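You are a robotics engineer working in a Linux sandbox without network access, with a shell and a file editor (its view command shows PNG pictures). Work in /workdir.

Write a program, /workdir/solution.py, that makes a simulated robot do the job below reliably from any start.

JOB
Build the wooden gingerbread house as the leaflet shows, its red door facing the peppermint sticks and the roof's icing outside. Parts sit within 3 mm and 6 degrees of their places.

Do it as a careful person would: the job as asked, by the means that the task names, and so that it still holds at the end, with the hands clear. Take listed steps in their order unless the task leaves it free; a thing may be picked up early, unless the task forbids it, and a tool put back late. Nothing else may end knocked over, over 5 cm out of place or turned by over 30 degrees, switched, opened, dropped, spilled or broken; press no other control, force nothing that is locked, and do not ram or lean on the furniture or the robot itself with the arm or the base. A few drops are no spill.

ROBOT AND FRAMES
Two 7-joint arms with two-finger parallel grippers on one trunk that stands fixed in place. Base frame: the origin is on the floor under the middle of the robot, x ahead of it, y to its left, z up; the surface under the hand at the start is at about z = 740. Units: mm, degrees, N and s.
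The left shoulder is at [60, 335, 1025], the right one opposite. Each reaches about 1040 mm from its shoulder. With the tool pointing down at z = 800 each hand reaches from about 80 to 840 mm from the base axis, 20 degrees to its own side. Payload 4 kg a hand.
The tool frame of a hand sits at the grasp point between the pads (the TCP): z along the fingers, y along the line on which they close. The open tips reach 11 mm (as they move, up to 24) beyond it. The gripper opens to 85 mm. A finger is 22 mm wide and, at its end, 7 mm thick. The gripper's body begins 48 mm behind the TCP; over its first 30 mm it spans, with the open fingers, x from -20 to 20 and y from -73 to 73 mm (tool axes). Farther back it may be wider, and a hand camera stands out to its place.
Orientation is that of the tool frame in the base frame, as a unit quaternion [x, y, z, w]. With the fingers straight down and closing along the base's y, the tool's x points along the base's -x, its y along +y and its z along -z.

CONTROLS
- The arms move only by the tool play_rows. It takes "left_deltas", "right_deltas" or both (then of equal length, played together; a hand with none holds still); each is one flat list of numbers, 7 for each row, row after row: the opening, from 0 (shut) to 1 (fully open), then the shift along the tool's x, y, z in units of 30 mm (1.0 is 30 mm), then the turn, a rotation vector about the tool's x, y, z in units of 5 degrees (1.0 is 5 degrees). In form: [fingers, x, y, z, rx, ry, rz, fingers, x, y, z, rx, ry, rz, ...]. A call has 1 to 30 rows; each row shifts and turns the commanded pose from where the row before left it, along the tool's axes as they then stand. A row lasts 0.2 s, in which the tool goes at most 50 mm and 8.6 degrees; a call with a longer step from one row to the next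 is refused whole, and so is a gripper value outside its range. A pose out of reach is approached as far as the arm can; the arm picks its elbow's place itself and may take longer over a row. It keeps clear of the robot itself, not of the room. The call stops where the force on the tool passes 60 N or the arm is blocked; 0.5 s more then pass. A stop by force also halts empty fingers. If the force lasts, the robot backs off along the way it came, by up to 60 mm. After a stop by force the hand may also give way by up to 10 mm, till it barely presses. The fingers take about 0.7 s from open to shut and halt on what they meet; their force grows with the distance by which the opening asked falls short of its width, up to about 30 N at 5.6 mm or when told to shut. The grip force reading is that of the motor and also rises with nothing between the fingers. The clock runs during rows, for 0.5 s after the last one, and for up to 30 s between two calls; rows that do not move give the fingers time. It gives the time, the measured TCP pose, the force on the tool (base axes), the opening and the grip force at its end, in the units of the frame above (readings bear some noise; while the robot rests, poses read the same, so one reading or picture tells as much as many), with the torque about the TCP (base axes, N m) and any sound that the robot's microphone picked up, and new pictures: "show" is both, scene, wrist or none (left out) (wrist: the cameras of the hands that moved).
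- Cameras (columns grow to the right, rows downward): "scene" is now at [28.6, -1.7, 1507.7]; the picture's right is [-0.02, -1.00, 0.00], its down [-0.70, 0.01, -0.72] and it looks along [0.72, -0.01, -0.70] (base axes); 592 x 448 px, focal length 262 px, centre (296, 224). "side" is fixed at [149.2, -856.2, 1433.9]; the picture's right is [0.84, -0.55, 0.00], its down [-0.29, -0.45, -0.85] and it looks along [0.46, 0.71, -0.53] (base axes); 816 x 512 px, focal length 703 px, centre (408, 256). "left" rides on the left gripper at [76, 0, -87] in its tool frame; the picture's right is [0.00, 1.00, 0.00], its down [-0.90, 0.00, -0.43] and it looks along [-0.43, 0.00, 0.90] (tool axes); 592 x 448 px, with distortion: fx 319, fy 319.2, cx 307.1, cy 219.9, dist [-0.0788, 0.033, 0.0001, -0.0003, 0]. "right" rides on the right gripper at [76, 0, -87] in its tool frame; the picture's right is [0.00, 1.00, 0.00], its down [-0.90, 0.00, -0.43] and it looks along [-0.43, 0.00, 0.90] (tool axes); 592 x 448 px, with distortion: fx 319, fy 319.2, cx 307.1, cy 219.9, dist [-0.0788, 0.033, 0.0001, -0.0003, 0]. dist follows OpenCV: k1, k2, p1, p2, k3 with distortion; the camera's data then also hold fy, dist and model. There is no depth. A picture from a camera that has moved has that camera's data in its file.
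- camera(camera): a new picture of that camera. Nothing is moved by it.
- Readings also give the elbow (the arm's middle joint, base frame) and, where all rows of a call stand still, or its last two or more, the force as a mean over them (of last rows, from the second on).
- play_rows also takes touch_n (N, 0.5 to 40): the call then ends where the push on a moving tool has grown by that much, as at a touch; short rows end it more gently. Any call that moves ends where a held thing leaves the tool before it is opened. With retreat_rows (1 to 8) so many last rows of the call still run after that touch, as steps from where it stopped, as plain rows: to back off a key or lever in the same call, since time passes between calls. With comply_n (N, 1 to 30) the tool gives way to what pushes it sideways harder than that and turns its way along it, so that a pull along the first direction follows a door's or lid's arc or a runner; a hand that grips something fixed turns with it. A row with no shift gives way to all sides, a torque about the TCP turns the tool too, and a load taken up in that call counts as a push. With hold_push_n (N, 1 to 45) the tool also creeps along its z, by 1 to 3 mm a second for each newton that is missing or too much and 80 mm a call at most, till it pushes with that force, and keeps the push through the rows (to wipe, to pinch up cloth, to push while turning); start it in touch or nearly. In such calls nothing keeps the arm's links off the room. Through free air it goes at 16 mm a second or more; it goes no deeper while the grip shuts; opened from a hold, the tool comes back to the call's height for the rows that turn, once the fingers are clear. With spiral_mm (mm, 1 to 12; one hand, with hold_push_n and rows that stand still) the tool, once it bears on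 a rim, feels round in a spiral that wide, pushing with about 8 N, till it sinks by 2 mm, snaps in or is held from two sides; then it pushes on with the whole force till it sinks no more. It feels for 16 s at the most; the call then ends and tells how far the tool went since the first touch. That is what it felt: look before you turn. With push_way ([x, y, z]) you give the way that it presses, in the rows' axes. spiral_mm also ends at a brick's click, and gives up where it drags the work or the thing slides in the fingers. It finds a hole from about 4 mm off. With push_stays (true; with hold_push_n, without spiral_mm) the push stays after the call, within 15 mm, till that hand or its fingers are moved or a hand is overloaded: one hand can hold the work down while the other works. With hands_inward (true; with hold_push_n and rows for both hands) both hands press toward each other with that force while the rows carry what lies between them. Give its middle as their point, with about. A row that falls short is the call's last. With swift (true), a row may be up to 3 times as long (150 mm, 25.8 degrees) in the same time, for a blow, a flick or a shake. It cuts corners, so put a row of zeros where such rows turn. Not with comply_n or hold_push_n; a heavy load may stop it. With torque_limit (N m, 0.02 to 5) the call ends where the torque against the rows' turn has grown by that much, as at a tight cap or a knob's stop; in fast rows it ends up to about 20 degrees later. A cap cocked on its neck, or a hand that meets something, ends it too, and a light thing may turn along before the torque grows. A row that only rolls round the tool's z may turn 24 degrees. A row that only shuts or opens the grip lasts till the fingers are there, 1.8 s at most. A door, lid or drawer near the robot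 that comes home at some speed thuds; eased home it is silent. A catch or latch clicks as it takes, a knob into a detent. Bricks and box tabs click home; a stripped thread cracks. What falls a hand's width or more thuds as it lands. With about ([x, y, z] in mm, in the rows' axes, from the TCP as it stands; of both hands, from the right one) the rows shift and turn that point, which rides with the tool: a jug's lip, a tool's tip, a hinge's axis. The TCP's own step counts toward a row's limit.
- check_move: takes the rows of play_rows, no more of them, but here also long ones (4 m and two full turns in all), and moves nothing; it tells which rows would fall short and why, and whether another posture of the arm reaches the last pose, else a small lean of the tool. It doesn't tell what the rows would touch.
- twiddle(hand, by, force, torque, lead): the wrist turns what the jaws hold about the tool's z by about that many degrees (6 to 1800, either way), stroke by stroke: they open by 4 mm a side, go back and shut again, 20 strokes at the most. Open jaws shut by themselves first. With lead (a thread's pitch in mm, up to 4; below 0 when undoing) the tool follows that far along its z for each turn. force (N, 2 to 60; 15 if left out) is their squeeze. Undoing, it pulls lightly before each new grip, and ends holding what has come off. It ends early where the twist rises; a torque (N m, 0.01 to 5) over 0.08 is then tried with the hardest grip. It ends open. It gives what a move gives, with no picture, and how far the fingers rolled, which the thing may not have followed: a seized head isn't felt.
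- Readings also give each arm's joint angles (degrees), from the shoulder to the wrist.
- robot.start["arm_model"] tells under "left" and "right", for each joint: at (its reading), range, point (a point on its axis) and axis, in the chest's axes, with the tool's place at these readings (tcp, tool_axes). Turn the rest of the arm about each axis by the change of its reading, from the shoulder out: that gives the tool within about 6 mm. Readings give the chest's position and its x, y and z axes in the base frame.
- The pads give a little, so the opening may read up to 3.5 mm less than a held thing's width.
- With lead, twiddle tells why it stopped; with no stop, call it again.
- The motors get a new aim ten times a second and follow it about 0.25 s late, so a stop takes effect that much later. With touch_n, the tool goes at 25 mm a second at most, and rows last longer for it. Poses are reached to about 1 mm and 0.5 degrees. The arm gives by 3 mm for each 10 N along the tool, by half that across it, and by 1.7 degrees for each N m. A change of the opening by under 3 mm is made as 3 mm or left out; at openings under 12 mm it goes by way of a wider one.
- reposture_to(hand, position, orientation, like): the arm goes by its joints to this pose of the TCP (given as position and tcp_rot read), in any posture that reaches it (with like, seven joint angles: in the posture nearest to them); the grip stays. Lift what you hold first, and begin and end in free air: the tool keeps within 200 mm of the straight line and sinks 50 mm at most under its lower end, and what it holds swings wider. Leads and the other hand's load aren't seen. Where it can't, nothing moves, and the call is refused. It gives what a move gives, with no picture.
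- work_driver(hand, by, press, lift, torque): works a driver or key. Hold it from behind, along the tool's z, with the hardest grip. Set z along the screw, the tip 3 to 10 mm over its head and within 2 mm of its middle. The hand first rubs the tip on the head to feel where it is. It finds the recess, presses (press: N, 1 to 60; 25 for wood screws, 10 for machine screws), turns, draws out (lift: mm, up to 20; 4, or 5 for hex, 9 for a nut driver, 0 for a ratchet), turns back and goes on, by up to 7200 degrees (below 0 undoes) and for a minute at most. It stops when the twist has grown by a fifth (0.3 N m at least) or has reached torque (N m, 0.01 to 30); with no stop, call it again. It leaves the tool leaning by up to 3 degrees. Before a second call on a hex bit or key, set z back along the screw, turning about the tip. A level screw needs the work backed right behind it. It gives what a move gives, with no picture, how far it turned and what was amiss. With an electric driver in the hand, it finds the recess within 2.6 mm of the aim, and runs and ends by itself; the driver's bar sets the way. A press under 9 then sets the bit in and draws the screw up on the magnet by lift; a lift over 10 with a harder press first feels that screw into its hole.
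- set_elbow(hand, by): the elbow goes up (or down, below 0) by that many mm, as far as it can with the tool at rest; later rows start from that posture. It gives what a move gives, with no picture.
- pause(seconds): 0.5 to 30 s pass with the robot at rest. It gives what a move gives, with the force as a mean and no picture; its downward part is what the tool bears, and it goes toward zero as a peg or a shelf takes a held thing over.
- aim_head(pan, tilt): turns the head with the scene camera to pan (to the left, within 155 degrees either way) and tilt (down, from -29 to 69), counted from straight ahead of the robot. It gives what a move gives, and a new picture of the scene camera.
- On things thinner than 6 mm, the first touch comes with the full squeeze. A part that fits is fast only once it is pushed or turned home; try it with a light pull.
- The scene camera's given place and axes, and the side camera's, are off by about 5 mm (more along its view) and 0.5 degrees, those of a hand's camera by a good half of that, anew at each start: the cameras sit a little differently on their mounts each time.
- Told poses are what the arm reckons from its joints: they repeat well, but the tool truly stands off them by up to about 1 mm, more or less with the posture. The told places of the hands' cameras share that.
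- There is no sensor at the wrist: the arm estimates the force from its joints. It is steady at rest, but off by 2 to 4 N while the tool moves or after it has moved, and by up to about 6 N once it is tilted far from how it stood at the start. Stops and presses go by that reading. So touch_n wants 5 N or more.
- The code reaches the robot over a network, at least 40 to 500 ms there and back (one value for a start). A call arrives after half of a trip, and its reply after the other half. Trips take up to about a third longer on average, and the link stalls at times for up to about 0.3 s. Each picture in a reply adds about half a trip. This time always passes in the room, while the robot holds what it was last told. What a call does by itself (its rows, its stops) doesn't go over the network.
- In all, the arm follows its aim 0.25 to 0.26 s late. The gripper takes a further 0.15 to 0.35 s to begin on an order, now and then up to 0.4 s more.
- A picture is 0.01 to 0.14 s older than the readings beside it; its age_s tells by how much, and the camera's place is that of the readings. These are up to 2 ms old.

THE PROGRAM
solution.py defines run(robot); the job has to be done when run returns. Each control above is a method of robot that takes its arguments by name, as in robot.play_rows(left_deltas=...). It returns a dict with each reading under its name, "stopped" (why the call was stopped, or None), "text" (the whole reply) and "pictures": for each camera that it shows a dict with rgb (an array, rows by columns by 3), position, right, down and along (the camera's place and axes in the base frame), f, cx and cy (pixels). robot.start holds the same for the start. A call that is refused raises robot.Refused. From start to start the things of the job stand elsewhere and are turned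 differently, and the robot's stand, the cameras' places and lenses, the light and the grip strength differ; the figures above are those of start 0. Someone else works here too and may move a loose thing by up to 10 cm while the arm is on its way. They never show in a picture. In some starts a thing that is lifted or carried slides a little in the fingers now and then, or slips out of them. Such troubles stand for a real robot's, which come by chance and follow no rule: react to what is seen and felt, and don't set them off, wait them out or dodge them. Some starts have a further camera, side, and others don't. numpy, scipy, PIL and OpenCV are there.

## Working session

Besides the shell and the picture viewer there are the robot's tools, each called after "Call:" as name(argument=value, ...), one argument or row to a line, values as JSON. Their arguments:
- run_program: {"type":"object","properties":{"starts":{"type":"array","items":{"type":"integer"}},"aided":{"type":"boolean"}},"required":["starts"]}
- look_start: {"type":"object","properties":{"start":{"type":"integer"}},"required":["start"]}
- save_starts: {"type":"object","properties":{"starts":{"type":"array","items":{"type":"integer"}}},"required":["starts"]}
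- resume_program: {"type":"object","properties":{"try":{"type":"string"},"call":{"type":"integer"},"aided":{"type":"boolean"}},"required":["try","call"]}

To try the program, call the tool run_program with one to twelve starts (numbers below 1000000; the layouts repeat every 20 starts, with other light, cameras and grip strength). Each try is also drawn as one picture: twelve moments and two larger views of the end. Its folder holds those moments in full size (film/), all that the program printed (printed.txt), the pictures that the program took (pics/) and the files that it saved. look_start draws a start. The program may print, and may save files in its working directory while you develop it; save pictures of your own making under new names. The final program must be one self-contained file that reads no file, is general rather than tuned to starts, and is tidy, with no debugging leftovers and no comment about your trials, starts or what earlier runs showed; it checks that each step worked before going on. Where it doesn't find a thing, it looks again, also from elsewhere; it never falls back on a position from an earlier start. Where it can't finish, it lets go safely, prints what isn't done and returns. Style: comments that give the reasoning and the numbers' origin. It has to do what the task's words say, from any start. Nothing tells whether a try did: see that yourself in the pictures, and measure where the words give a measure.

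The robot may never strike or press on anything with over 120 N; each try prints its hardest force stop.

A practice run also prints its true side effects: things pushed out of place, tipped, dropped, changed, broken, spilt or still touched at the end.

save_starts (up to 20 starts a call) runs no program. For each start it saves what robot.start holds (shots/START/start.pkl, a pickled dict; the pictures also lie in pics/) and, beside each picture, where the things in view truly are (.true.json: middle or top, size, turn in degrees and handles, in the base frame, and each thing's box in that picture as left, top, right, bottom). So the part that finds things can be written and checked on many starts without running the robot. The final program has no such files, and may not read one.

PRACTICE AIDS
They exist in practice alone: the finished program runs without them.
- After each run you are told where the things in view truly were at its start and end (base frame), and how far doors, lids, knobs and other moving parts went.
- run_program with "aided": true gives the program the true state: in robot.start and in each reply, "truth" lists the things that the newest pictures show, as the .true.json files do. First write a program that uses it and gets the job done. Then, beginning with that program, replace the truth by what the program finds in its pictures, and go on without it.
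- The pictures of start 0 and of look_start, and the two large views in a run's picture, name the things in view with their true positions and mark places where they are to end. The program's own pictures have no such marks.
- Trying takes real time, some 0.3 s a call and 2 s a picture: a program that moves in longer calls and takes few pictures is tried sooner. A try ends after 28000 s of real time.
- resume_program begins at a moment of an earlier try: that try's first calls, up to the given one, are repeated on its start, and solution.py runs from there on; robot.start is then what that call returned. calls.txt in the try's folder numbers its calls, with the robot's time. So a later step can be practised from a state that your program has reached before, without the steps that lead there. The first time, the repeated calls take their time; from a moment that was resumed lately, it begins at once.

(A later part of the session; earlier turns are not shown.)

```bash
cd /workdir; cat src/g_job.py
```

```text
# ---------------------------------------------------------------- the job

class Job(Bench):
    """Building the house, and putting right what goes wrong on the way."""

    # ------------------------------------------------------------ picking

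    def take(self, arm, part, grasp):
        """Comes along the tool's axis to the grasp and shuts the fingers on the part; backs off if that fails."""
        goal = part.pose @ grasp.pose
        arm.move(goal @ shift(z=-45))
        touched = arm.move(goal @ shift(z=-10), step=5, touch=10) or arm.move(goal, step=4, touch=10)
        short = pose_step(inverse(arm.at) @ goal)
        if not touched or short[2] < 1.5:
            arm.grip(0)
            # The opening tells whether they hold it as planned; it reads up to 3.5 mm too little.
            if -3.5 < arm.width - grasp.width < 3:
                # The pads centre the part and square it up; along them it stays as it was.
                local = step_pose(short * (1, 0, 1, 0, 1, 0)) @ inverse(grasp.pose)
                part.parent, part.local, part.state = arm.hand, local, 'held'
                arm.load, arm.grasp = part, grasp
                return
            arm.grip(grasp.opening)
        arm.move(goal @ shift(z=-50), step=10)
        raise Trouble('the fingers did not get hold of the %s' % part.name)

    def pick(self, part):
        """Draws a part out of its block."""
        arm = self.arm_for(part.middle)
        grasp = placing_grasps(part, arm.side)[0]
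        arm.opening = grasp.opening
        view = self.go_over(arm, part.block, lambda: part.pose @ grasp.pose @ shift(z=-50))
        if not self.seems_home(part, [view]):
            if not self.verify(arm, part, [view]):
                return
            arm.opening = grasp.opening
            self.go_over(arm, part.block, lambda: part.pose @ grasp.pose @ shift(z=-50))
        self.take(arm, part, grasp)
        arm.move(lifted(arm.at, TAB + 8), step=7)

    def fitting_grasps(self, arm, part):
        """The grasps that a loose part's neighbours leave room for, each with a merit, the best first."""
        def room(tool, width):
            return self.gap(arm, part.pose @ tool, 2, width, [part])

        def lean(tool):
            return np.degrees(np.arccos(np.clip(-part.pose[2, :3] @ tool[:3, 2], -1, 1)))

        def deepened(tool, width):
            for deeper in (tool @ shift(z=depth) for depth in (12, 8, 5, 3.5, 2.5, 1.5)):
                if room(deeper, width) > 0.3 and (area := hold(part, deeper, width)) > 20:
                    return deeper, area
            return tool, 0

        # A placing grasp spares the hand-over. Any other is the better the more of the pads bears on the
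        # part, the nearer it is to the part's middle, and the more the fingers have left to open.
        rated = [(2.5 - abs(arm.outward_yaw(part.pose @ grasp.pose) - 90) / 900, grasp)
                 for grasp in placing_grasps(part, arm.side)
                 if lean(grasp.pose) < 55 and room(grasp.pose, grasp.width) > 1]
        for tool, width in shallow_grasps(part):
            if lean(tool) < 62 and room(tool, width) > 0.3:
                tool, area = deepened(tool, width)
                lever = np.linalg.norm(apply(tool, (0, 0, finger_tip(width))) - part.shape.middle)
                merit = min(area, 120) / 120 - lever / 200 + min(85 - width, 10) / 10
                rated += [(merit, Grasp(tool @ turn(z=roll), min(85, width + 18), width)) for roll in (0, 180) if area]
        return sorted(((merit - lean(grasp.pose) / 70, grasp) for merit, grasp in rated), key=lambda pair: -pair[0])

    def loose_grasps(self, arm, part):
        """The grasps with which a loose part can be got at and lifted, the most promising first."""
        others, rated = [body for body in self.kit.bodies if body is not part], []
        for merit, grasp in self.fitting_grasps(arm, part):
            # There are hundreds much alike, so only the best 30 of each width are looked into.
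            if sum(other.width == grasp.width for _, other in rated) >= 30:
                continue
            tool = part.pose @ grasp.pose
            # The fingers come as wide as there is room for; their tips may all but graze the ground.
            for opening in (grasp.opening, min(grasp.opening, grasp.width + 11), min(grasp.opening, grasp.width + 6)):
                spare = min(self.gap(arm, tool @ shift(z=-back), 5, opening, [part]) for back in (3, 12, 25, 50))
                if spare > 1.5 and clearance(gripper(round(opening)), tool, [part], 1) > 0.5:
                    break
            else:
                continue
            grasp = grasp._replace(opening=opening)
            snag = min(clearance(part.shape, pose(share * way_out(part, grasp)) @ part.pose, others, 0)
                       for share in (0.4, 0.7, 1))
            if snag > -5 and self.open_above(arm, tool @ shift(z=-50), 6, opening):
                # The more room there is, also for the other hand to take it over, the better.
                # After a trouble chance has a say, so that the same grasp isn't tried over and over.
                merit += spare / 8 + min(opening - grasp.width, 14) / 20 + snag / 5
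                merit += room_to_take_over(part, grasp, -arm.side) / 10 - abs(arm.outward_yaw(tool) - 90) / 600
                rated.append((merit + self.random.normal(0, 0.1 * part.troubles), grasp))
        return ranked(rated)

    def fetch(self, part):
        """Picks up a loose part, by whatever grasp fits it as it lies."""
        arm = self.arm_for(part.middle)
        part.is_pinpointed = False
        grasps = self.loose_grasps(arm, part)
        # Failing a useful grasp, any will do to lay it down where there is room; each third time it's dragged instead.
        makeshifts = grasps[:15] if part.troubles % 3 else []
        for grasp in itertools.chain(itertools.islice(useful(part, grasps, arm.side), 30), makeshifts):
            arm.opening = grasp.opening
            if self.try_travel(arm, part.pose @ grasp.pose @ shift(z=-50), then=[part.pose @ grasp.pose]):
                break
        else:
            return self.drag(arm, part)
        # From here the camera's errors weigh least; but a single view says little about depth.
        before, view = part.pose, self.look(arm)
        fit = Fit(part, [view], self.kit.bodies, (1.2, 1.2, 0.4, 0.3, 0.3, 0.6), pose(part.middle))
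        if fit.count < 25 or fit.match < GOOD_MATCH:
            part.put(before, None)
            if fit.count >= 25 and fit.match < 0.3:
                raise Trouble('the %s no longer lies where it did' % part.name)
        self.take(arm, part, grasp)
        arm.move(pose(way_out(part, grasp)) @ arm.at, step=7)

    def poke(self, arm, part, point, normal, way):
        """Brings the shut fingertips against a part at this point of a face, then moves them by `way`."""
        arm.opening = 0
        corners = [(x, y, finger_tip(0)) for x in (-11, 11) for y in (-6.5, 6.5)]
        leans = [(0, 0), *circle(0, 0, 25, 8), *circle(0, 0, 45, 12), *circle(0, 0, 60, 12)]
        for lean, yaw in itertools.product(leans, (90, 0, 180)):
            tool = hand_pose((0, 0, 0), arm.side * yaw, lean)
            tips = apply(tool, corners)
            tool = pose(point - tips[tips @ normal < (tips @ normal).min() + 1].mean(0)) @ tool
            start = pose(10 * normal) @ tool
            stroke_poses = (start @ shift(z=-25), start, *(pose(step) @ tool for step in strides(way, 10)))
            if (clearance(gripper(0), start, [part], 8) > 7.5 and self.open_above(arm, start @ shift(z=-50), 6, 0)
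                    and all(self.gap(arm, T, 3, 0, [part]) > 2.5 for T in stroke_poses)
                    and self.try_travel(arm, start @ shift(z=-50), then=[start])):
                arm.move(start, step=10)
                if normal[2] > 0.5:
                    # From the touch, each mm deeper makes some 3 N, with which friction takes the part along.
                    # A free part follows at 8 N; one that has stayed behind may be wedged and gets up to 20.
                    arm.move(pose(-4 * normal) @ tool, step=2, touch=5)
                    pressing = pose(-np.clip(1.5 + part.troubles, 2.5, 7) * normal) @ arm.at
                    arm.move(pressing, pose(way) @ pressing, step=3, touch=35)
                else:
                    arm.move(tool, pose(way) @ tool, step=3, touch=10)
                arm.move(pose(12 * normal) @ arm.at, pose(12 * normal) @ arm.at @ shift(z=-50), step=10)
                return True
        return False

    def drag_ways(self, arm, part):
        """Free level ways for a loose part: first those at whose end a grasp fits, then those toward more room."""
        lying, others = part.pose, [body for body in self.kit.bodies if body is not part]
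        standing = [body for body in others if isinstance(body, Part)]
        points = apply(lying, part.shape.skin[0][:400]) + 2 * UP

        def overlap(way):
            return sum((body.shape.heights(apply(inverse(body.pose), points + way)) < -1).mean() for body in others)

        def presses(way):
            """Whether it would push on another part; after each trouble it may brush one a little more."""
            gaps = [clearance(part.shape, pose(step) @ lying, standing, 2) for step in strides(way, 4)]
            return min(gaps) < gaps[0] - 0.5 * part.troubles - 0.2

        def merit(way):
            off_board = max(0, abs(apply(inverse(self.kit.board.pose), part.middle + way)[0]) - 110)
            room = clearance(part.shape, pose(way) @ lying, standing, 40) - off_board
            return room / 12 - np.linalg.norm(way) / 150 + self.random.normal(0, 0.2 + 0.1 * part.troubles)

        ways = [self.kit.base.pose[:3, :2] @ way for length in (30, 60, 90, 120) for way in circle(0, 0, length, 12)]
        ways = ranked([(merit(way), way) for way in ways
                       if max(map(overlap, strides(way, 8))) < overlap(0) + 0.02 and not presses(way)])
        for way in ways[:16]:
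            part.put(pose(way) @ lying, None)
            fits = any(useful(part, self.loose_grasps(arm, part), arm.side))
            part.put(lying, None)
            if fits:
                yield way
        yield from ways[:8]

    def drag(self, arm, part):
        """No grasp fits the part where it lies, so it is pushed by an edge, or else drawn by its top."""
        points, normals = apply(part.pose, part.shape.skin[0]), part.shape.skin[1] @ part.pose[:3, :3].T
        for way in self.drag_ways(arm, part):
            # The nearer the finger is to the line through the part's middle, the less the part turns.
            order = np.argsort(np.linalg.norm(np.cross(points - part.middle, unit(way)), axis=1))
            pushing = order[normals[order] @ unit(way) < -0.7]
            # A drawing finger slips ahead a little, so the top has to go on for 10 mm before it.
            goes_on = part.shape.heights(apply(inverse(part.pose), points + 10 * unit(way) - 3 * UP)) < 0
            drawing = order[(goes_on & (normals[:, 2] > 0.6))[order]]
            if any(self.poke(arm, part, points[k], normals[k], way) for k in (*pushing[:12:2], *drawing[:120:15])):
                part.put(pose(0.9 * way) @ part.pose, None)
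                raise Trouble('the %s had to be moved clear' % part.name)
        raise Trouble('no finger gets at the %s' % part.name)

    # ------------------------------------------------------------ from hand to hand

    def meetings(self, giver, grasp):
        """Poses of the held part at which the other hand can take it: the hands lean alike, each to its own side."""
        part = giver.load
        first, second = inverse(part.local), grasp.pose
        inward = unit(first[:3, 2] - second[:3, 2])
        down = first[:3, 2] + second[:3, 2] - 0.05 * first[:3, 0]
        down = unit(down - inward * (down @ inward))
        level = pose(rotation=[giver.side * np.cross(inward, down), -giver.side * inward, -down])
        level = level @ pose(-part.shape.middle)
        others, hand = [body for body in self.kit.bodies if body is not part], gripper(round(grasp.opening))
        shapes = ((part.shape, np.eye(4)), (giver.hand.shape, first), (hand, second), (hand, second @ shift(z=-90)))

        def free(T):
            return all(clearance(shape, lifted(T, height) @ local, others, 25) >= 25
                       for height in (0, 45, 90) for shape, local in shapes)

        # The part is held as low as may be, and over the board, in case it falls.
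        swings = [(0, 0, 0), (0, -20, 0), (0, 0, 25), (0, 0, -25), (20, 0, 0), (-20, 0, 0)]
        for swing in np.roll(swings, part.earlier_troubles - part.troubles, 0):     # after a trouble, another one first
            spots = (self.kit.board.pose @ shift(x, y, z) @ turn(*swing) @ level for z in range(70, 330, 20)
                     for y in (0, giver.side * 130, -giver.side * 130) for x in (-60, 30, 90))
            yield from itertools.islice(filter(free, spots), 8)

    def hand_over(self, giver):
        """Passes the part to the other hand, which takes it for placing, or else so that it can pass it back."""
        part, taker = giver.load, self.other(giver)
        held = giver.grasp._replace(pose=inverse(part.local))
        grasps = takeovers(part, held, taker.side)[:3] or stopgaps(part, held, giver.side)
        if not grasps:
            self.set_down(giver)
            raise Trouble('the %s had to be laid down another way round' % part.name)

        def meet(T, grasp):
            approach = T @ grasp.pose @ shift(z=-90)
            return (taker.can_follow(self.routes(taker, approach)[0], [T @ grasp.pose])
                    and self.try_travel(giver, T @ inverse(part.local))
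                    and self.try_travel(taker, part.pose @ grasp.pose @ shift(z=-90)))

        for grasp in grasps:
            taker.opening = grasp.opening
            if any(meet(T, grasp) for T in self.meetings(giver, grasp)):
                break
        else:
            giver.is_wound_up = True
            raise Trouble('the hands cannot meet to pass the %s' % part.name)

        planned = part.pose @ grasp.pose

        def check_room():
            # The meeting place has 25 mm to spare round both hands, and no more.
            is_far = max(apart(planned, part.pose @ grasp.pose)) > 20
            if is_far or room_between(held._replace(pose=inverse(part.local)), grasp) < 2:
                raise Trouble('the %s has moved in the fingers' % part.name)

        try:
            views = [self.look(giver), self.look(taker)]
            if not self.pinpoint(part, views):
                raise Trouble('the %s is not seen in the fingers' % part.name)
            # It may have been found in another of its like turns.
            grasp = min((grasp._replace(pose=turn(z=yaw) @ grasp.pose) for yaw in part.turns),
                        key=lambda like: apart(part.pose @ like.pose, taker.at)[1])
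            check_room()
< truncated lines 255-298 >
...      way = -np.sign((part.middle - frame[:3, 3]) @ frame[:3, 0])
            guesses += [(0, slide, way * swing, 1.5) for slide in range(0, 21, 5) for swing in range(4, 25, 4)]
        for aside, slide, swing, doubt in guesses:
            part.put(frame @ shift(aside, 0, slide) @ turn(y=swing) @ inverse(frame) @ held, arm.hand)
            doubt = 0.25 if part.kind == 'gumdrop' else doubt       # it is too round to show a turn
            fit = Fit(part, [view], self.kit.bodies, (2 if aside else 0.3, 0.3, 2, 0.3, doubt, 0.3), frame)
            needs_proof = bool(slide or swing) or doubt > 1 and abs(fit.step[4]) < 1.6
            # A plate's long edges fit at any slide; only its few cross edges pin that down, so they count extra.
            pinned = min(fit.information[2, 2], 20) / 100
            rated.append((fit.match + pinned - 0.08 * needs_proof, part.pose if fit.match > 0.5 else held))
        seen = ranked(rated)[0]
        part.put(seen, arm.hand)
        before = self.kit.base.pose
        self.follow(self.kit.base, view)
        if apart(before, self.kit.base.pose)[0] > 8:
            raise Trouble('the snow base has been moved')
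        return held[2, 3] - seen[2, 3]

    def choose_place(self, arm, part):
        """Of the part's like poses on the base, the one that leaves the opened hand most room."""
        def cost(place):
            tool = self.kit.base.pose @ place @ inverse(part.local)
            yaw = arm.outward_yaw(tool)
            return abs(yaw - 80) / 100 + (yaw < -25) * 20 - self.gap(arm, tool, 8, arm.grasp.opening, [self.kit.base])
        return min((part.place @ turn(z=yaw) for yaw in part.turns), key=cost)

    def let_go(self, arm, place, opening):
        part, arm.load = arm.load, None
        part.parent, part.local, part.state = self.kit.base, place, 'placed'
        arm.grip(opening)

    def insert(self, arm, part):
        """Sets a part's tab, peg or tenon into its hole."""
        base, place = self.kit.base, self.choose_place(arm, part)
        depth = 27 if part.kind == 'chimney' else TAB

        def tool(height, aside=(0, 0), yaw=0.0):
            return base.pose @ shift(*aside, height) @ place @ turn(z=yaw) @ inverse(part.local)

        # A wall has only 1 mm to spare on each side between the gables, so it comes down askew, and so far
        # inward that its end can't catch on a gable's edge as it is squared. The ornaments come down a little
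        # outward, away from the roof's overhang and the gables' hooks.
        askew = 30 * arm.side * (part.kind == 'wall')
        away = unit(place[:2, 3] - (HOUSE_X, 0)) * dict(wall=-16, stick=12, tree=12, gumdrop=12).get(part.kind, 0)
        self.go_over(arm, base, lambda: tool(depth + ROOM, away, askew))
        arm.move(tool(arm.at[2, 3] - tool(0)[2, 3], away, askew), tool(depth + ROOM, away, askew), step=20)
        arm.move(tool(depth + ROOM, away), tool(depth + ROOM), step=10, swing=5)
        slid = self.look_at_load(arm)

        def feel(aside):
            """Lowers the part till it touches; gives how far above home it is if it never slid."""
            start = min(arm.at[2, 3] - tool(0)[2, 3], depth + 10)
            if not arm.move(tool(start + 1, aside), tool(depth + 4, aside), step=4, touch=8):
                arm.move(tool(depth + 2, aside), tool(-4 - max(slid, 0), aside), step=3, touch=8)
            return arm.at[2, 3] - tool(0)[2, 3] + slid

        # Chamfers lead it in from 1.2 mm off, so the tries lie 1.8 mm apart. If it has slid down the
        # fingers, home feels like the rim; then the touches on the true rim tell the two apart.
        tries = [(0, 0), (0, 0), *circle(0, 0, 1.8, 6), *circle(0, 0, 3.4, 10), (0, 0)]
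        touches = []
        while tries:
            aside = tries.pop(0)
            height = feel(aside)
            touches.append((height, aside))
            rim = max(depth - 1, *(touch[0] for touch in touches))
            if height < rim - 7.5:
                break
            deepest, there = min(touches, key=lambda touch: touch[0])
            if len(touches) == 1 and height < TAB - 3:
                tries.insert(0, 4 * unit(place[:2, 0] * np.sign(place[:2, 0] @ (away + 0.1))))
            elif deepest < rim - 7.5 and len(touches) < 30:
                tries.insert(0, there)
            arm.move(lifted(arm.at, depth + 4), step=7)
        else:
            # Its hold was misjudged; passing it from hand to hand measures that anew.
            arm.grasp = arm.grasp._replace(for_placing=False)
            arm.move(tool(depth + ROOM), tool(depth + ROOM, away), tool(depth + ROOM, away, askew), step=7, swing=5)
            raise Trouble('the %s does not go into its hole' % part.name)
        self.let_go(arm, place, arm.grasp.opening)
        arm.move(arm.at @ shift(z=-50), step=15)

    def lay_roof(self, arm, part):
        """Stands a panel in the hooks and lowers it on one finger, since the other would be trapped under it."""
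        base, side = self.kit.base, np.sign(part.place[1, 3])

        def tool(height):
            # 1 mm up the slope, from where it slides into the hooks by itself.
            return base.pose @ roof_place(side, 75) @ shift(0.6, 0, height + 0.8) @ inverse(part.local)

        clear = ROOM + SAG['roof']
        self.go_over(arm, base, lambda: tool(clear))
        arm.move(tool(clear), step=20)
        slid = self.look_at_load(arm)
        arm.move(tool(35), step=10, swing=3)
        if not arm.move(tool(20), tool(10), step=4, touch=6):
            arm.move(tool(6), tool(-6 - max(slid, 0)), step=2, touch=5)
        # The hooks' tips are 6 mm above their corners.
        if arm.at[2, 3] - tool(0)[2, 3] > 4:
            arm.grasp = arm.grasp._replace(for_placing=part.troubles % 3 < 2)
            arm.move(tool(clear), step=7)
            raise Trouble('the %s does not go down into the hooks' % part.name)
        standing = base.pose @ roof_place(side, 75)
        grip = inverse(standing) @ arm.at
        self.let_go(arm, part.place, 24)
        # The upper edge rests on the inner pad, ever nearer its tip. The second panel falls the last
        # 7 degrees, as the finger would otherwise press on the first.
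        arc = [(68, 21), (60, 13), (53, 9), (47, 6), (42, 6), (40, 6)]
        if sum(other.kind == 'roof' for other in self.kit.on(base)) > 1:
            arc = arc[:4]
        waypoints = []
        for slope, overlap in arc:
            edge = apply(inverse(roof_place(side, 75)) @ roof_place(side, slope), (PLATE / 2, 0, ROOF_LENGTH - TAB))
            position = (edge[0] - 24 / 2, grip[1, 3], edge[2] + finger_tip(24) - overlap)
            waypoints.append(standing @ pose(position, grip[:3, :3]))
        arm.move(*waypoints, step=4)
        arm.move(arm.at @ shift(z=-11), step=3)
        arm.move(lifted(arm.at, 50), step=15)

    def straighten(self, part):
        """A gable has 6 degrees of play in its slot and stays leaning once it is past 4; a finger pushes it back."""
        home, part.is_pinpointed = self.kit.base.pose @ part.place, False
        normal = home[:3, 0] * np.sign(home[:3, 0] @ part.pose[:3, 2])
        # A roof panel drags the other gable along, so under one the two are left to share the lean.
        is_roofed = any(p.kind == 'roof' and p.off(self.kit.base.pose @ p.place)[0] < 20 for p in self.kit.parts)
        arm = self.arm_for(part.middle + (0, 50 * (-1) ** part.troubles, 0))
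        # Under the roof only its lower half and its hooks can be got at.
        for y, z in ((0, 100), (48 * arm.side, 45), (0, 60), (74 * arm.side, 65), (0, 15)):
            upright = apply(home, (0, y, z)) + normal * PLATE / 2
            leaning = normal * (normal @ (apply(part.pose, (0, y, z)) - apply(home, (0, y, z))) + 1)
            if self.poke(arm, part, upright + leaning, normal, -leaning * (0.6 if is_roofed else 1)):
                part.parent, part.local, part.state = self.kit.base, part.place, 'placed'
                if self.verify(arm, part, [self.look(arm)]):
                    return
                break
        raise Trouble('the %s still leans' % part.name)

    # ------------------------------------------------------------ the whole

    def prepare(self, attempt):
        """Finds the kit and calibrates the hands' cameras on it; later attempts look with the head turned."""
        self.clear_hands()
        reply = self.robot.aim_head(pan=(0, 20, -20)[attempt % 3], tilt=52) if attempt else self.robot.start
        self.find_base(reply['pictures'])
        for arm in self.arms:
            self.park(arm)
        self.calibrate(self.right)
        self.lay_out(self.kit.base.pose)
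        self.park(self.right)
        self.calibrate(self.left, self.kit.base.pose)

    def inspect(self):
        """Looks the house over from three sides; what isn't in its place afterwards counts as loose or lost."""
        base = self.kit.base
        arm = self.left if self.left.at[1, 3] - base.middle[1] < base.middle[1] - self.right.at[1, 3] else self.right
        self.park(self.other(arm))
        if arm.is_wound_up:
            self.park(arm)
        views = self.look_round(arm, apply(base.pose, (0, 0, 40)), (260, 320, 380))
        self.follow(base, views[0])
        # Under the roof a wall can neither be seen well nor get out of its slot.
        roofed = sum(part.kind == 'roof' for part in self.kit.on(base)) == 2
        return all(self.verify(arm, part, views) for part in self.kit.on(base) if not (roofed and part.kind == 'wall'))

    def advance(self, part):
        """Takes the part one step toward its place."""
        if part.state != 'held':
            part.earlier_troubles = part.troubles
        if part.state == 'waiting':
            self.pick(part)
        elif part.state == 'lost':
            self.find(part)
        elif part.state == 'loose':
            mm, degrees = part.off(self.kit.base.pose @ part.place)
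            if not part.is_pinpointed:
                self.look_closely(part, self.close_views(self.arm_for(part.middle), part))
            elif part.kind == 'gable' and mm < 8 and degrees < 8:
                self.straighten(part)
            else:
                self.fetch(part)
        else:
            arm = self.left if self.left.load is part else self.right
            self.park(self.other(arm))
            if part.troubles > part.earlier_troubles + 3:
                return self.set_down(arm)
            if arm.is_wound_up and (part.troubles > part.earlier_troubles or arm.joints[5] < 0):
                self.park(arm)
            if not arm.grasp.for_placing:
                return self.hand_over(arm)
            (self.lay_roof if part.kind == 'roof' else self.insert)(arm, part)
            if not self.verify(arm, part, [self.look(arm)]):
                raise Trouble('the %s does not sit in its place' % part.name)

    def build(self):
        """Works through the leaflet's steps. The house is inspected before the roof goes on,
        before the chimney and at the end; also after each trouble, and once a loose part has been fetched."""
        for attempt in range(6):
            try:
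                self.prepare(attempt)
                break
            except (Trouble, self.robot.Refused) as trouble:
                print('%s; looking again' % trouble)
        else:
            raise Failure('the kit was not found')
        inspected, is_suspect = None, False     # how many parts were still to do when the house was last found sound
        for _ in range(250):                    # two steps a part, and plenty to spare for troubles
            to_do = [part for part in self.kit.parts if part.state != 'placed']
            part = next((arm.load for arm in self.arms if arm.load), to_do[0] if to_do else None)
            state = part.state if part else 'waiting'
            is_stage = not part or state == 'waiting' and part.name in ('right roof panel', 'chimney')
            is_due = is_stage and inspected != len(to_do) or is_suspect and state in ('waiting', 'loose')
            try:
                if is_due and self.kit.on(self.kit.base):
                    is_suspect = not self.inspect()
                    inspected = None if is_suspect else len(to_do)
                elif part:
                    self.advance(part)
                    is_suspect |= state == 'loose' and part.state == 'held'
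                else:
                    return
            except (Trouble, self.robot.Refused) as trouble:
                print('%s; trying again' % trouble)
                part, is_suspect = part or self.kit.parts[-1], True
                part.troubles += 1
                if part.troubles > 16:
                    raise Failure('the %s gave trouble too often' % part.name) from trouble
        raise Failure('the parts do not stay in their places')

    def set_down(self, arm):
        """Lowers what the hand holds onto its side's block, or where that is crowded onto the table, and lets go."""
        part = arm.load
        standing = [body for body in self.kit.parts if body.state in ('waiting', 'placed', 'loose')]
        spots = [apply(self.kit.board.pose, (x, arm.side * y, 40)) for y in (280, 440) for x in (0, -70, 70)]
        spot = max(spots, key=lambda spot: clearance(part.shape, pose(spot - part.middle) @ part.pose, standing, 45))
        # The hand goes upright if it can. However it leans, the wrist (55 mm in radius) stays above the block.
        for tool in (hand_pose(spot, arm.side * 90), hand_pose(spot, arm.yaw_and_lean(arm.at)[0]), arm.at):
            with contextlib.suppress(Shortfall):
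                if self.try_travel(arm, pose(spot - apply(tool @ part.local, part.shape.middle)) @ tool, True):
                    break
        lowest = min(*apply(part.pose, part.shape.corners)[:, 2], arm.linkage(arm.joints)[0][5, 2] - 100)
        arm.move(lifted(arm.at, self.kit.table.pose[2, 3] - lowest), step=5, touch=6)
        arm.move(lifted(arm.at, 3))     # else the opening fingers might drag what they touch
        arm.load, part.state = None, 'loose'
        part.put(part.pose, None)
        arm.grip(arm.grasp.opening)
        arm.move(arm.at @ shift(z=-50), step=15)

    def clear_hands(self):
        """Leaves both hands empty and out of the way. Till the kit is found they stay where they started."""
        for arm in sorted((arm for arm in self.arms if arm.backdrop), key=lambda arm: bool(arm.load)):
            with contextlib.suppress(Trouble, self.robot.Refused):
                if arm.load:
                    self.set_down(arm)
                self.park(arm)


def run(robot):
    job = Job(robot)
    try:
        job.build()
        print('The house is built.')
    except Exception as error:      # whatever has ended the job, the hands must still let go and leave
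        missing = ', '.join(part.name for part in job.kit.parts if part.state != 'placed')
        print('Not finished: %s. Not done: %s.' % (error, missing or 'the last inspection'))
    job.clear_hands()
```

```bash
cd /workdir; cat dev/sag.py; ls runs/053_start179 | head -20; grep -n -i -E "SAG|look_at_load|window" runs/053_start179/log.txt | cut -c1-260 | head -40
```

```text
# ======== dev only: every part hangs lower (and a roof panel askew) than the program believes
RNG = np.random.default_rng(int(time.time() * 1e6) % 2 ** 32)
_take3 = Job.take
def _take4(s, arm, part, grasp):
    if part.state != 'waiting': return _take3(s, arm, part, grasp)
    slide = RNG.uniform(0.3, 1) * dict(gable=20, wall=20, tree=20, roof=19, chimney=16, stick=10, gumdrop=5)[part.kind]
    swing = RNG.uniform(0, 20) if part.kind == 'roof' else 0
    G = min((shift(z=slide) @ grasp.pose @ shift(z=18) @ turn(y=k * swing) @ shift(z=-18) for k in (1, -1)),
            key=lambda G: abs(apply(inverse(G), part.shape.middle)[0]))
    _take3(s, arm, part, grasp._replace(pose=G))
    part.local, arm.grasp = inverse(grasp.pose) , grasp
    log('SAG', part.name, 'slide %.1f swing %.1f' % (slide, swing))
Job.take = _take4
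calls.txt
film
film.png
locs2.pkl
log.txt
pics
printed.txt
rec.pkl
solution.py
24:[39 72] pick window gable
27:[43 78]    fit window gable match 0.59 n 151 [-0.04  0.13 -0.01 -0.1   0.67  0.05] truth-model [-3.    0.93  0.73] yaw -90.0 tilt 0
29:[43 78] take left window gable
34:[47 84] SAG window gable slide 17.1 swing 0.0
36:[48 85] insert left window gable
41:[54 93] look_at_load left
42:[56 94]    fit window gable match 0.34 n 111 [ 0.04  0.32  1.83 -0.05  0.04  0.15] truth-model [  0.02  27.5  -16.14] yaw -89.0 tilt 22
43:[56 94]    fit window gable match 0.34 n 111 [ 0.02  0.32  1.04 -0.06  0.78  0.15] truth-model [  0.03  27.92 -16.94] yaw -89.0 tilt 22
44:[56 94]    fit window gable match 0.35 n 113 [-0.01  0.31 -0.92 -0.09 -0.38  0.13] truth-model [  0.03  27.19 -14.89] yaw -89.0 tilt 22
45:[56 94]    fit window gable match 0.33 n 115 [ 0.    0.32  0.08 -0.14 -0.01  0.03] truth-model [ 0.06 27.44 -9.89] yaw -89.0 tilt 22
46:[56 94]    fit window gable match 0.36 n 118 [ 0.03  0.35  1.91 -0.21  0.71 -0.13] truth-model [ 0.12 28.04 -4.07] yaw -89.0 tilt 22
47:[56 94]    fit window gable match 0.37 n 121 [-0.02 -0.42  0.18  0.15 -0.37 -0.93] truth-model [-0.95 27.1  -1.81] yaw -89.0 tilt 22
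48:[56 94]    fit window gable match 0.72 n 93 [-2.41 -0.16  2.72  0.03 -0.88  0.1 ] truth-model [-0.63  3.2   5.41] yaw -89.0 tilt 22
49:[56 94]    fit window gable match 0.57 n 100 [-2.63 -0.02  4.12 -0.03 -1.35 -0.49] truth-model [-0.3   9.55  6.8 ] yaw -89.0 tilt 22
50:[56 94]    fit window gable match 0.48 n 109 [-3.52 -0.02  5.58 -0.18 -0.98 -0.55] truth-model [-0.22 16.    8.48] yaw -89.0 tilt 22
51:[56 94]    fit window gable match 0.33 n 123 [-0.07 -0.07  3.47 -0.52 -0.66 -0.15] truth-model [-0.03 26.75  6.49] yaw -89.0 tilt 22
52:[56 94]    fit window gable match 0.28 n 127 [-2.76  0.01  3.29 -0.54 -0.62 -0.13] truth-model [ 0.04 31.1   6.39] yaw -89.0 tilt 22
53:[56 94]    fit window gable match 0.23 n 132 [ 0.3   0.23  0.79 -0.09  0.15  0.2 ] truth-model [-0.09 41.88  3.77] yaw -89.0 tilt 22
54:[56 94]    fit window gable match 0.19 n 144 [-0.1   0.26  0.12 -0.03 -0.03  0.19] truth-model [-0.11 48.32  3.15] yaw -89.0 tilt 22
56:[56 94]   -> look_at_load 23.38742892000755
70:[71 117] verify left window gable
71:[71 117]    fit window gable match 0.81 n 123 [-0.52  2.47 -0.48 -0.27 -0.17  0.03] truth-model [-0.13  2.78  7.08] yaw -90.0 tilt 24
74:[79 129]    fit window gable match 0.25 n 747 [-0.48 -1.6   0.71  2.61 -0.22  0.74] truth-model [-0.15  6.84  5.89] yaw -90.0 tilt 24
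75:[79 129] look_closely window gable
76:[79 129]    best window gable match 0.28 n 751 at [ 473.93 -102.69  826.12] tilt 5 truth-model [0.07 7.69 6.88] yaw -90.0 tilt 24
77:[79 129]    best window gable match 0.86 n 796 at [474.65 -95.71 831.44] tilt 24 truth-model [-0.65  0.71  1.56] yaw -90.0 tilt 24
78:[79 129]    best window gable match 0.89 n 744 at [474.42 -95.78 831.45] tilt 24 truth-model [-0.42  0.78  1.55] yaw -90.0 tilt 24
81:[79 129] fetch window gable
82:[79 129] loose_grasps left window gable
84:[83 139]    fit window gable match 0.87 n 183 [-0.3   0.5  -0.06  0.1   0.04 -0.05] truth-model [-0.12  0.28  1.61] yaw -90.0 tilt 24
86:[83 139] take left window gable
95:[98 163]    best window gable match 0.73 n 184 at [440.03 -99.4  882.86] tilt 67 truth-model [-1.03  1.4   0.14] yaw 89.0 tilt 67
97:[101 165]    fit window gable match 0.74 n 396 [ 0.13  0.01 -0.03  0.03 -0.06  0.11] truth-model [-1.16  1.42  0.16] yaw 89.0 tilt 67
98:[101 165]    fit window gable match 0.72 n 291 [-1.07 -0.05  0.89  0.05 -0.09  0.09] truth-model [-1.25  0.05 -0.18] yaw 89.0 tilt 67
100:[101 165] take right window gable
111:[114 180]    fit window gable match 0.77 n 201 [ 0.11 -0.15  0.02  0.08 -0.07  0.48] truth-model [-0.96  0.32 -0.02] yaw 91.0 tilt 67
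119:[129 201]    best window gable match 0.85 n 172 at [350.35 -99.12 883.36] tilt 60 truth-model [-1.35  0.12  0.64] yaw 89.0 tilt 60
121:[132 203]    fit window gable match 0.87 n 261 [-0.    0.02 -0.11  0.03  0.   -0.04] truth-model [-1.35 -0.79  0.71] yaw 89.0 tilt 60
122:[132 203]    fit window gable match 0.91 n 172 [-0.18 -0.01  0.62  0.04 -0.05  0.03] truth-model [-1.38 -0.36  1.2 ] yaw 89.0 tilt 60
124:[132 203] take left window gable
```

```bash
cd /workdir; grep -n -i -E "SAG|look_at_load|window" runs/053_start195/log.txt | cut -c1-200 | head -34; sed -n 250,302p src/g_job.py
```

```text
25:[39 88] pick window gable
30:[43 95]    fit window gable match 0.67 n 158 [ 0.19  0.36  0.09  0.39  0.82 -0.11] truth-model [-1.3  -1.96 -0.06] yaw -90.0 tilt 0
32:[43 95] take left window gable
37:[47 104] SAG window gable slide 13.3 swing 0.0
39:[48 105] insert left window gable
44:[54 117] look_at_load left
45:[56 118]    fit window gable match 0.92 n 117 [ 0.1  -0.08  9.39 -0.02 -0.06  0.04] truth-model [-0.67 -1.09 -3.67] yaw -90.0 tilt 0
46:[56 118]    fit window gable match 0.91 n 117 [ 0.25 -0.06  9.04 -0.03 -0.63  0.01] truth-model [-0.65 -1.27 -4.03] yaw -90.0 tilt 0
47:[56 118]    fit window gable match 0.94 n 117 [ 0.16 -0.08  7.   -0.03 -0.23  0.03] truth-model [-0.67 -1.14 -2.07] yaw -90.0 tilt 0
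48:[56 118]    fit window gable match 0.96 n 119 [ 0.12 -0.08  4.92 -0.01 -0.    0.04] truth-model [-0.67 -1.04 -0.15] yaw -90.0 tilt 0
49:[56 118]    fit window gable match 1.00 n 121 [ 0.09 -0.09  2.63 -0.01  0.13  0.04] truth-model [-0.67 -0.97  1.57] yaw -90.0 tilt 0
50:[56 118]    fit window gable match 1.00 n 121 [ 0.15 -0.09 -0.91 -0.01 -0.06  0.04] truth-model [-0.67 -1.06  2.02] yaw -90.0 tilt 0
51:[56 118]    fit window gable match 0.80 n 94 [ 3.5  -0.09 -6.43  0.04  1.24  0.02] truth-model [ -0.79 -17.48   1.95] yaw -90.0 tilt 0
52:[56 118]    fit window gable match 0.88 n 106 [ 3.11 -0.1  -4.83  0.02  0.99  0.05] truth-model [ -0.76 -11.12   3.34] yaw -90.0 tilt 0
53:[56 118]    fit window gable match 1.00 n 114 [ 0.99 -0.1  -2.82  0.01  0.92  0.04] truth-model [-0.72 -6.3   5.22] yaw -90.0 tilt 0
54:[56 118]    fit window gable match 0.98 n 122 [ 0.01 -0.11 -1.88 -0.02  0.3   0.03] truth-model [-0.67 -0.86  6.06] yaw -90.0 tilt 0
55:[56 118]    fit window gable match 0.86 n 129 [-0.83 -0.12 -0.12  0.07  0.05  0.11] truth-model [-0.73  5.07  7.81] yaw -90.0 tilt 0
56:[56 118]    fit window gable match 0.76 n 139 [-1.78 -0.17  2.1   0.17 -0.27  0.2 ] truth-model [-0.82 10.81 10.1 ] yaw -90.0 tilt 0
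57:[56 118]    fit window gable match 0.71 n 146 [-3.27 -0.04  4.66 -0.07 -0.58 -0.04] truth-model [-0.49 16.03 12.81] yaw -90.0 tilt 0
59:[56 118]   -> look_at_load 14.63519190208433
190:[186 363] TROUBLE in insert the window gable does not go into its hole
194:[195 378]    best window gable match 0.62 n 224 at [450.11  99.24 880.79] tilt 49 truth-model [-1.11  7.76  2.21] yaw -104.0 tilt 40
195:[195 378]    best window gable match 0.61 n 305 at [452.66 119.29 872.08] tilt 144 truth-model [ -3.66 -12.29  10.92] yaw -104.0 tilt 40
196:[195 378]    best window gable match 0.61 n 293 at [454.05 117.73 868.45] tilt 146 truth-model [ -5.05 -10.73  14.55] yaw -104.0 tilt 40
198:[196 384] TROUBLE in hand_over the window gable has moved in the fingers
203:[209 412]    best window gable match 0.63 n 187 at [537.02 105.83 882.07] tilt 50 truth-model [-4.02  6.17 -9.07] yaw 114.0 tilt 63
204:[209 412]    best window gable match 0.85 n 190 at [534.17 112.16 872.36] tilt 63 truth-model [-1.17 -0.16  0.64] yaw 114.0 tilt 63
205:[209 412]    best window gable match 0.85 n 194 at [534.22 112.09 872.33] tilt 63 truth-model [-1.22 -0.09  0.67] yaw 114.0 tilt 63
207:[210 418] TROUBLE in hand_over the window gable has moved in the fingers
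212:[222 443]    best window gable match 0.82 n 211 at [449.28 101.49 883.2 ] tilt 64 truth-model [-0.28 -0.49  0.8 ] yaw 65.0 tilt 64
214:[225 447]    fit window gable match 0.78 n 311 [-0.03  0.16  0.11  0.13  0.1   0.03] truth-model [-0.32 -0.66  0.89] yaw 65.0 tilt 64
215:[225 447]    fit window gable match 0.73 n 190 [-0.24 -0.02  0.54 -0.02 -0.01  0.02] truth-model [-0.58 -1.18  1.  ] yaw 65.0 tilt 64
217:[225 447] take right window gable
226:[236 464]    fit window gable match 0.83 n 181 [ 0.46  0.09  0.42 -0.03  0.35 -0.05] truth-model [-0.99 -1.    0.09] yaw 65.0 tilt 64
                raise Trouble('the %s is not seen in the fingers' % part.name)
            # It may have been found in another of its like turns.
            grasp = min((grasp._replace(pose=turn(z=yaw) @ grasp.pose) for yaw in part.turns),
                        key=lambda like: apart(part.pose @ like.pose, taker.at)[1])
            check_room()
            taker.move(part.pose @ grasp.pose @ shift(z=-45))
            views.append(self.look(taker))
            Fit(part, views, self.kit.bodies, (1, 1, 1, 1, 1, 1), part.pose @ pose(part.shape.middle))
            # The giver's views tell how the part is turned; where it is for the taker, the taker's own tell better.
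            Fit(part, views[1:], self.kit.bodies, (1, 1, 0.5, 0.1, 0.1, 0.1), part.pose @ grasp.pose @ shift(z=15))
            check_room()
            self.take(taker, part, grasp)
        except Trouble:
            taker.move(taker.at @ shift(z=-60))
            raise
        giver.load = None
        giver.grip(held.opening)
        giver.move(giver.at @ shift(z=-25), step=6)
        giver.move(giver.at @ shift(z=-50))
        self.measure_hold(taker, [self.look(giver), self.look(taker)])
        self.park(giver)

    def measure_hold(self, arm, views):
        """How the part sits in the fingers. It lies flat between the pads, so the views only have to tell the rest."""
        part, before = arm.load, arm.load.pose
        round_part = 1.5 if part.is_round else 0.2
        fit = Fit(part, views, self.kit.bodies, (0.6, 0.1, 1, round_part / 3, 1.5, round_part), arm.at @ shift(z=15))
        if fit.match < 0.5:
            part.put(before, arm.hand)

    # ------------------------------------------------------------ placing

    def look_at_load(self, arm):
        """Looks at the base and at how the part sits in the fingers; gives how far it has slid down.

        From the hand's camera a slide looks much like a shift sideways, and a turn of a degree
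        is within the view's error; so the part counts as unmoved unless a move fits clearly better.
        """
        part, view = arm.load, self.look(arm)
        held, rated = part.pose, []
        across = arm.at[:3, 1]
        down = unit(np.cross(np.cross(across, -UP), across))        # the steepest way along the pads
        frame = pose(apply(arm.at, (0, 0, 12)), np.c_[np.cross(across, down), across, down])
        # Each guess: how far it has moved aside, slid and swung, and how much that swing is in doubt.
        guesses = [(0, 0, 0, 0.25), (0, 0, 0, 1.5), *((0, slide, 0, 1) for slide in (4, 8, 12, 16))]
        if part.kind == 'gable':        # it is held so deep that it can slide to the ground, which drags it aside
            guesses += [(aside, ROOM - 1, 0, 1) for aside in range(-21, 22, 7)]
        if part.kind == 'roof':         # it is held beside its middle, which its weight swings under the fingers
            way = -np.sign((part.middle - frame[:3, 3]) @ frame[:3, 0])
            guesses += [(0, slide, way * swing, 1.5) for slide in range(0, 21, 5) for swing in range(4, 25, 4)]
        for aside, slide, swing, doubt in guesses:
            part.put(frame @ shift(aside, 0, slide) @ turn(y=swing) @ inverse(frame) @ held, arm.hand)
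            doubt = 0.25 if part.kind == 'gumdrop' else doubt       # it is too round to show a turn
```

```bash
cd /workdir; sed -n 58,110p runs/053_start195/log.txt | cut -c1-220; sed -n 180,193p runs/053_start195/log.txt | cut -c1-220
```

```text
[56 118]    fit snow base match 1.00 n 454 [ 0.04 -0.16 -0.11 -0.    0.    0.  ] truth-model [-0.5  -1.34 -0.71] yaw -90.0 tilt 0
[56 118]   -> look_at_load 14.63519190208433
[57 121]    move left 8  at [574.74 101.02 902.36] err [ 0.35 -0.2   0.02] 0.22 w 6.0 q [  4  48 -40  72  30  71  45]
[58 124]    move left 8 TOUCH at [574.85 101.34 885.46] err [ 0.45  0.07 17.75] 0.63 w 6.0 q [  4  49 -41  74  32  68  43]
[59 125]    move left   at [574.65 101.42 901.16] err [-0.2   0.09 -0.3 ] 0.11 w 6.0 q [  3  48 -41  73  31  70  44]
[60 126]    move left 8  at [573.75 101.22 902.46] err [-0.65 -0.    0.12] 0.22 w 6.0 q [  4  48 -42  72  31  71  44]
[61 129]    move left 8 TOUCH at [574.95 101.14 885.66] err [ 0.55 -0.13 17.95] 0.33 w 6.0 q [  4  49 -41  73  32  69  44]
[62 131]    move left   at [575.14 100.92 901.76] err [ 0.2  -0.22  0.1 ] 0.00 w 6.0 q [  4  48 -41  72  31  71  44]
[63 132]    move left 8  at [576.15 101.52 902.06] err [-0.05  0.29 -0.28] 0.20 w 6.0 q [  4  48 -41  72  31  71  45]
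[64 135]    move left 8 TOUCH at [575.85 101.33 885.66] err [-0.35  0.07 17.95] 0.20 w 6.0 q [  4  49 -40  73  32  69  44]
[65 137]    move left   at [576.45 101.22 901.76] err [ 0.6  -0.12  0.1 ] 0.36 w 6.0 q [  4  48 -41  72  31  71  45]
[66 138]    move left 8  at [575.25 102.92 902.26] err [-0.05  0.14 -0.08] 0.41 w 6.0 q [  4  48 -41  72  31  71  45]
[67 141]    move left 8 TOUCH at [575.25 102.13 885.36] err [-0.05 -0.68 17.65] 0.19 w 6.0 q [  4  49 -40  74  31  69  44]
[68 142]    move left   at [574.95 102.72 901.86] err [-0.3   0.59  0.5 ] 0.23 w 6.0 q [  4  47 -40  72  31  71  45]
[69 144]    move left 8  at [573.85 102.83 901.66] err [ 0.35  0.04 -0.68] 0.31 w 6.0 q [  4  48 -41  72  30  71  45]
[70 146]    move left 8 TOUCH at [574.15 102.14 885.76] err [ 0.65 -0.68 18.05] 0.59 w 6.0 q [  4  48 -40  74  31  68  44]
[71 148]    move left   at [573.35 103.13 901.16] err [-0.8   0.99 -0.6 ] 0.18 w 6.0 q [  4  47 -40  73  30  70  45]
[72 150]    move left 8  at [572.75 101.23 902.66] err [ 0.15 -0.    0.32] 0.40 w 6.0 q [  4  48 -40  72  30  71  45]
[73 152]    move left 8 TOUCH at [573.54 100.53 897.06] err [ 0.95 -0.73 29.35] 0.37 w 6.0 q [  4  48 -40  73  30  70  45]
[74 153]    move left   at [572.14 100.82 912.76] err [-1.4   0.29 -0.3 ] 0.47 w 6.0 q [  4  47 -40  72  29  72  45]
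[75 155]    move left 8  at [575.75 102.82 902.36] err [0.45 0.03 0.02] 0.25 w 6.0 q [  4  47 -40  72  30  71  45]
[76 157]    move left 8 TOUCH at [575.45 102.12 895.86] err [ 0.15 -0.69 28.15] 0.25 w 6.0 q [  4  48 -39  73  30  70  45]
[77 159]    move left   at [574.85 102.91 911.86] err [-0.6   0.79  0.  ] 0.08 w 6.0 q [  4  47 -40  72  30  72  46]
[78 160]    move left 8  at [575.95 102.92 902.46] err [0.65 0.13 0.12] 0.49 w 6.0 q [  4  47 -40  72  30  71  46]
[79 163]    move left 8 TOUCH at [575.05 101.83 895.36] err [-0.25 -0.99 27.65] 0.28 w 6.0 q [  5  48 -39  73  30  70  45]
[80 164]    move left   at [574.55 102.61 911.66] err [-0.5   0.79  0.3 ] 0.18 w 6.0 q [  4  46 -39  72  29  72  46]
[81 166]    move left 8  at [575.95 102.92 901.96] err [ 0.65  0.13 -0.38] 0.13 w 6.0 q [  5  47 -39  72  30  71  46]
[82 168]    move left 8 TOUCH at [575.65 102.72 894.96] err [ 0.35 -0.09 27.25] 0.33 w 6.0 q [  5  48 -39  72  30  70  46]
[83 170]    move left   at [574.65 102.71 910.66] err [-1.   -0.01 -0.3 ] 0.11 w 6.0 q [  5  47 -39  71  29  72  46]
[84 171]    move left 8  at [576.15 103.22 902.07] err [ 0.85  0.43 -0.28] 0.13 w 6.0 q [  5  47 -39  72  30  71  46]
[85 174]    move left 8 TOUCH at [575.05 102.03 894.06] err [-0.25 -0.79 26.35] 0.25 w 6.0 q [  5  48 -38  73  30  70  46]
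[86 175]    move left   at [574.85 102.41 910.46] err [-0.2   0.39  0.4 ] 0.11 w 6.0 q [  5  46 -39  72  29  72  46]
[87 177]    move left 8  at [575.25 103.32 902.17] err [-0.05  0.54 -0.18] 0.42 w 6.0 q [  5  47 -39  72  29  71  46]
[88 179]    move left 8 TOUCH at [575.25 102.13 893.36] err [-0.05 -0.69 25.65] 0.32 w 6.0 q [  5  47 -38  73  29  69  46]
[89 181]    move left   at [575.45 102.21 910.16] err [0.2  0.08 0.8 ] 0.18 w 6.0 q [  5  46 -39  72  28  71  46]
[90 182]    move left 8  at [575.55 103.02 901.76] err [ 0.25  0.24 -0.58] 0.16 w 6.0 q [  5  47 -38  72  29  70  46]
[91 185]    move left 8 TOUCH at [575.15 102.53 893.06] err [-0.15 -0.29 25.35] 0.25 w 6.0 q [  5  48 -38  73  29  70  46]
[92 186]    move left   at [574.95 102.61 909.26] err [-0.2   0.09  0.2 ] 0.08 w 6.0 q [  5  47 -38  71  28  72  47]
[93 188]    move left 8  at [574.85 102.72 901.66] err [-0.45 -0.06 -0.68] 0.50 w 6.0 q [  5  47 -38  72  29  70  46]
[94 190]    move left 8 TOUCH at [575.35 102.73 892.26] err [ 0.05 -0.09 24.55] 0.25 w 6.0 q [  5  47 -38  73  29  69  46]
[95 192]    move left   at [575.55 103.21 908.27] err [0.2  0.48 0.  ] 0.14 w 6.0 q [  5  46 -38  72  28  71  47]
[96 194]    move left 8  at [574.95 102.92 901.86] err [-0.35  0.14 -0.48] 0.33 w 6.0 q [  5  47 -38  72  28  71  47]
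[97 196]    move left 8 TOUCH at [575.45 102.53 891.96] err [ 0.15 -0.29 24.25] 0.09 w 6.0 q [  5  47 -37  73  29  69  46]
[98 198]    move left   at [575.85 102.91 908.16] err [0.4  0.38 0.2 ] 0.11 w 6.0 q [  5  46 -38  72  28  71  47]
[99 199]    move left 8  at [575.45 102.32 901.86] err [ 0.15 -0.46 -0.48] 0.16 w 6.0 q [  5  47 -37  72  28  70  46]
[100 202]    move left 8 TOUCH at [575.35 102.83 891.96] err [ 0.05  0.01 24.25] 0.36 w 6.0 q [  5  47 -37  73  28  69  47]
[101 203]    move left   at [574.65 103.12 907.86] err [-0.7   0.29 -0.1 ] 0.14 w 6.0 q [  5  46 -37  72  28  71  47]
[102 205]    move left 8  at [575.95 102.22 902.06] err [ 0.65 -0.57 -0.28] 0.13 w 6.0 q [  6  47 -37  72  28  70  47]
[103 207]    move left 8 TOUCH at [575.25 102.93 891.96] err [-0.05  0.11 24.25] 0.48 w 6.0 q [  5  47 -37  74  28  68  47]
[104 209]    move left   at [575.25 103.01 908.26] err [-0.    0.09  0.3 ] 0.00 w 6.0 q [  5  46 -37  72  27  70  47]
[105 210]    move left 8  at [574.65 103.12 901.56] err [-0.65  0.34 -0.78] 0.16 w 6.0 q [  6  46 -37  72  28  70  47]
[106 213]    move left 8 TOUCH at [576.05 103.23 891.97] err [ 0.75  0.41 24.25] 0.57 w 6.0 q [  6  48 -36  72  28  69  47]
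[107 215]    move left   at [574.95 103.02 907.86] err [-1.1  -0.21 -0.1 ] 0.16 w 6.0 q [  5  46 -37  71  27  71  48]
[177 346]    move left 8  at [575.23  98.22 902.36] err [-0.21  0.23  0.02] 0.32 w 6.0 q [  8  45 -31  72  24  69  49]
[178 348]    move left 8 TOUCH at [575.54  98.43 891.36] err [ 0.09  0.4  23.65] 0.17 w 6.0 q [  8  46 -31  73  24  68  49]
[179 350]    move left   at [575.23  98.42 907.06] err [-0.3  -0.01 -0.3 ] 0.00 w 6.0 q [  8  45 -32  72  24  70  50]
[180 351]    move left 8  at [577.34  98.81 902.16] err [ 0.19 -0.41 -0.18] 0.17 w 6.0 q [  8  46 -31  71  24  69  50]
[181 353]    move left 8 TOUCH at [577.94  99.41 898.16] err [ 0.79  0.15 30.45] 0.32 w 6.0 q [  8  46 -31  72  24  69  49]
[182 355]    move left   at [577.04  99.3  914.16] err [-0.9  -0.11 -0.  ] 0.00 w 6.0 q [  8  45 -31  70  23  71  50]
[183 357]    move left 8  at [574.65 101.12 902.36] err [ 0.25 -0.1   0.02] 0.22 w 6.0 q [  8  45 -31  72  23  69  50]
[184 360]    move left 8 TOUCH at [575.05 101.63 891.26] err [ 0.65  0.37 23.55] 0.17 w 6.0 q [  8  46 -31  73  24  67  50]
[185 361]    move left   at [574.14 101.02 907.16] err [-0.91 -0.61 -0.1 ] 0.11 w 6.0 q [  8  45 -31  72  23  69  50]
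[186 363]    move left   at [574.24 101.11 920.06] err [-0.15 -0.1  -0.28] 0.32 w 6.0 q [  8  44 -31  71  23  71  50]
[186 363] TROUBLE in insert the window gable does not go into its hole
[186 363] hand_over left
[189 367]    move left   at [435.   144.31 922.98] err [0.03 0.56 0.17] 0.35 w 6.0 q [-54  48 -73 130   7  10  89]
[191 374]    move right   at [427.69 -13.39 939.01] err [-1.05 -0.13 -1.42] 0.34 w 22.4 q [ -7  25 -33 128 -93  23 -14]
```

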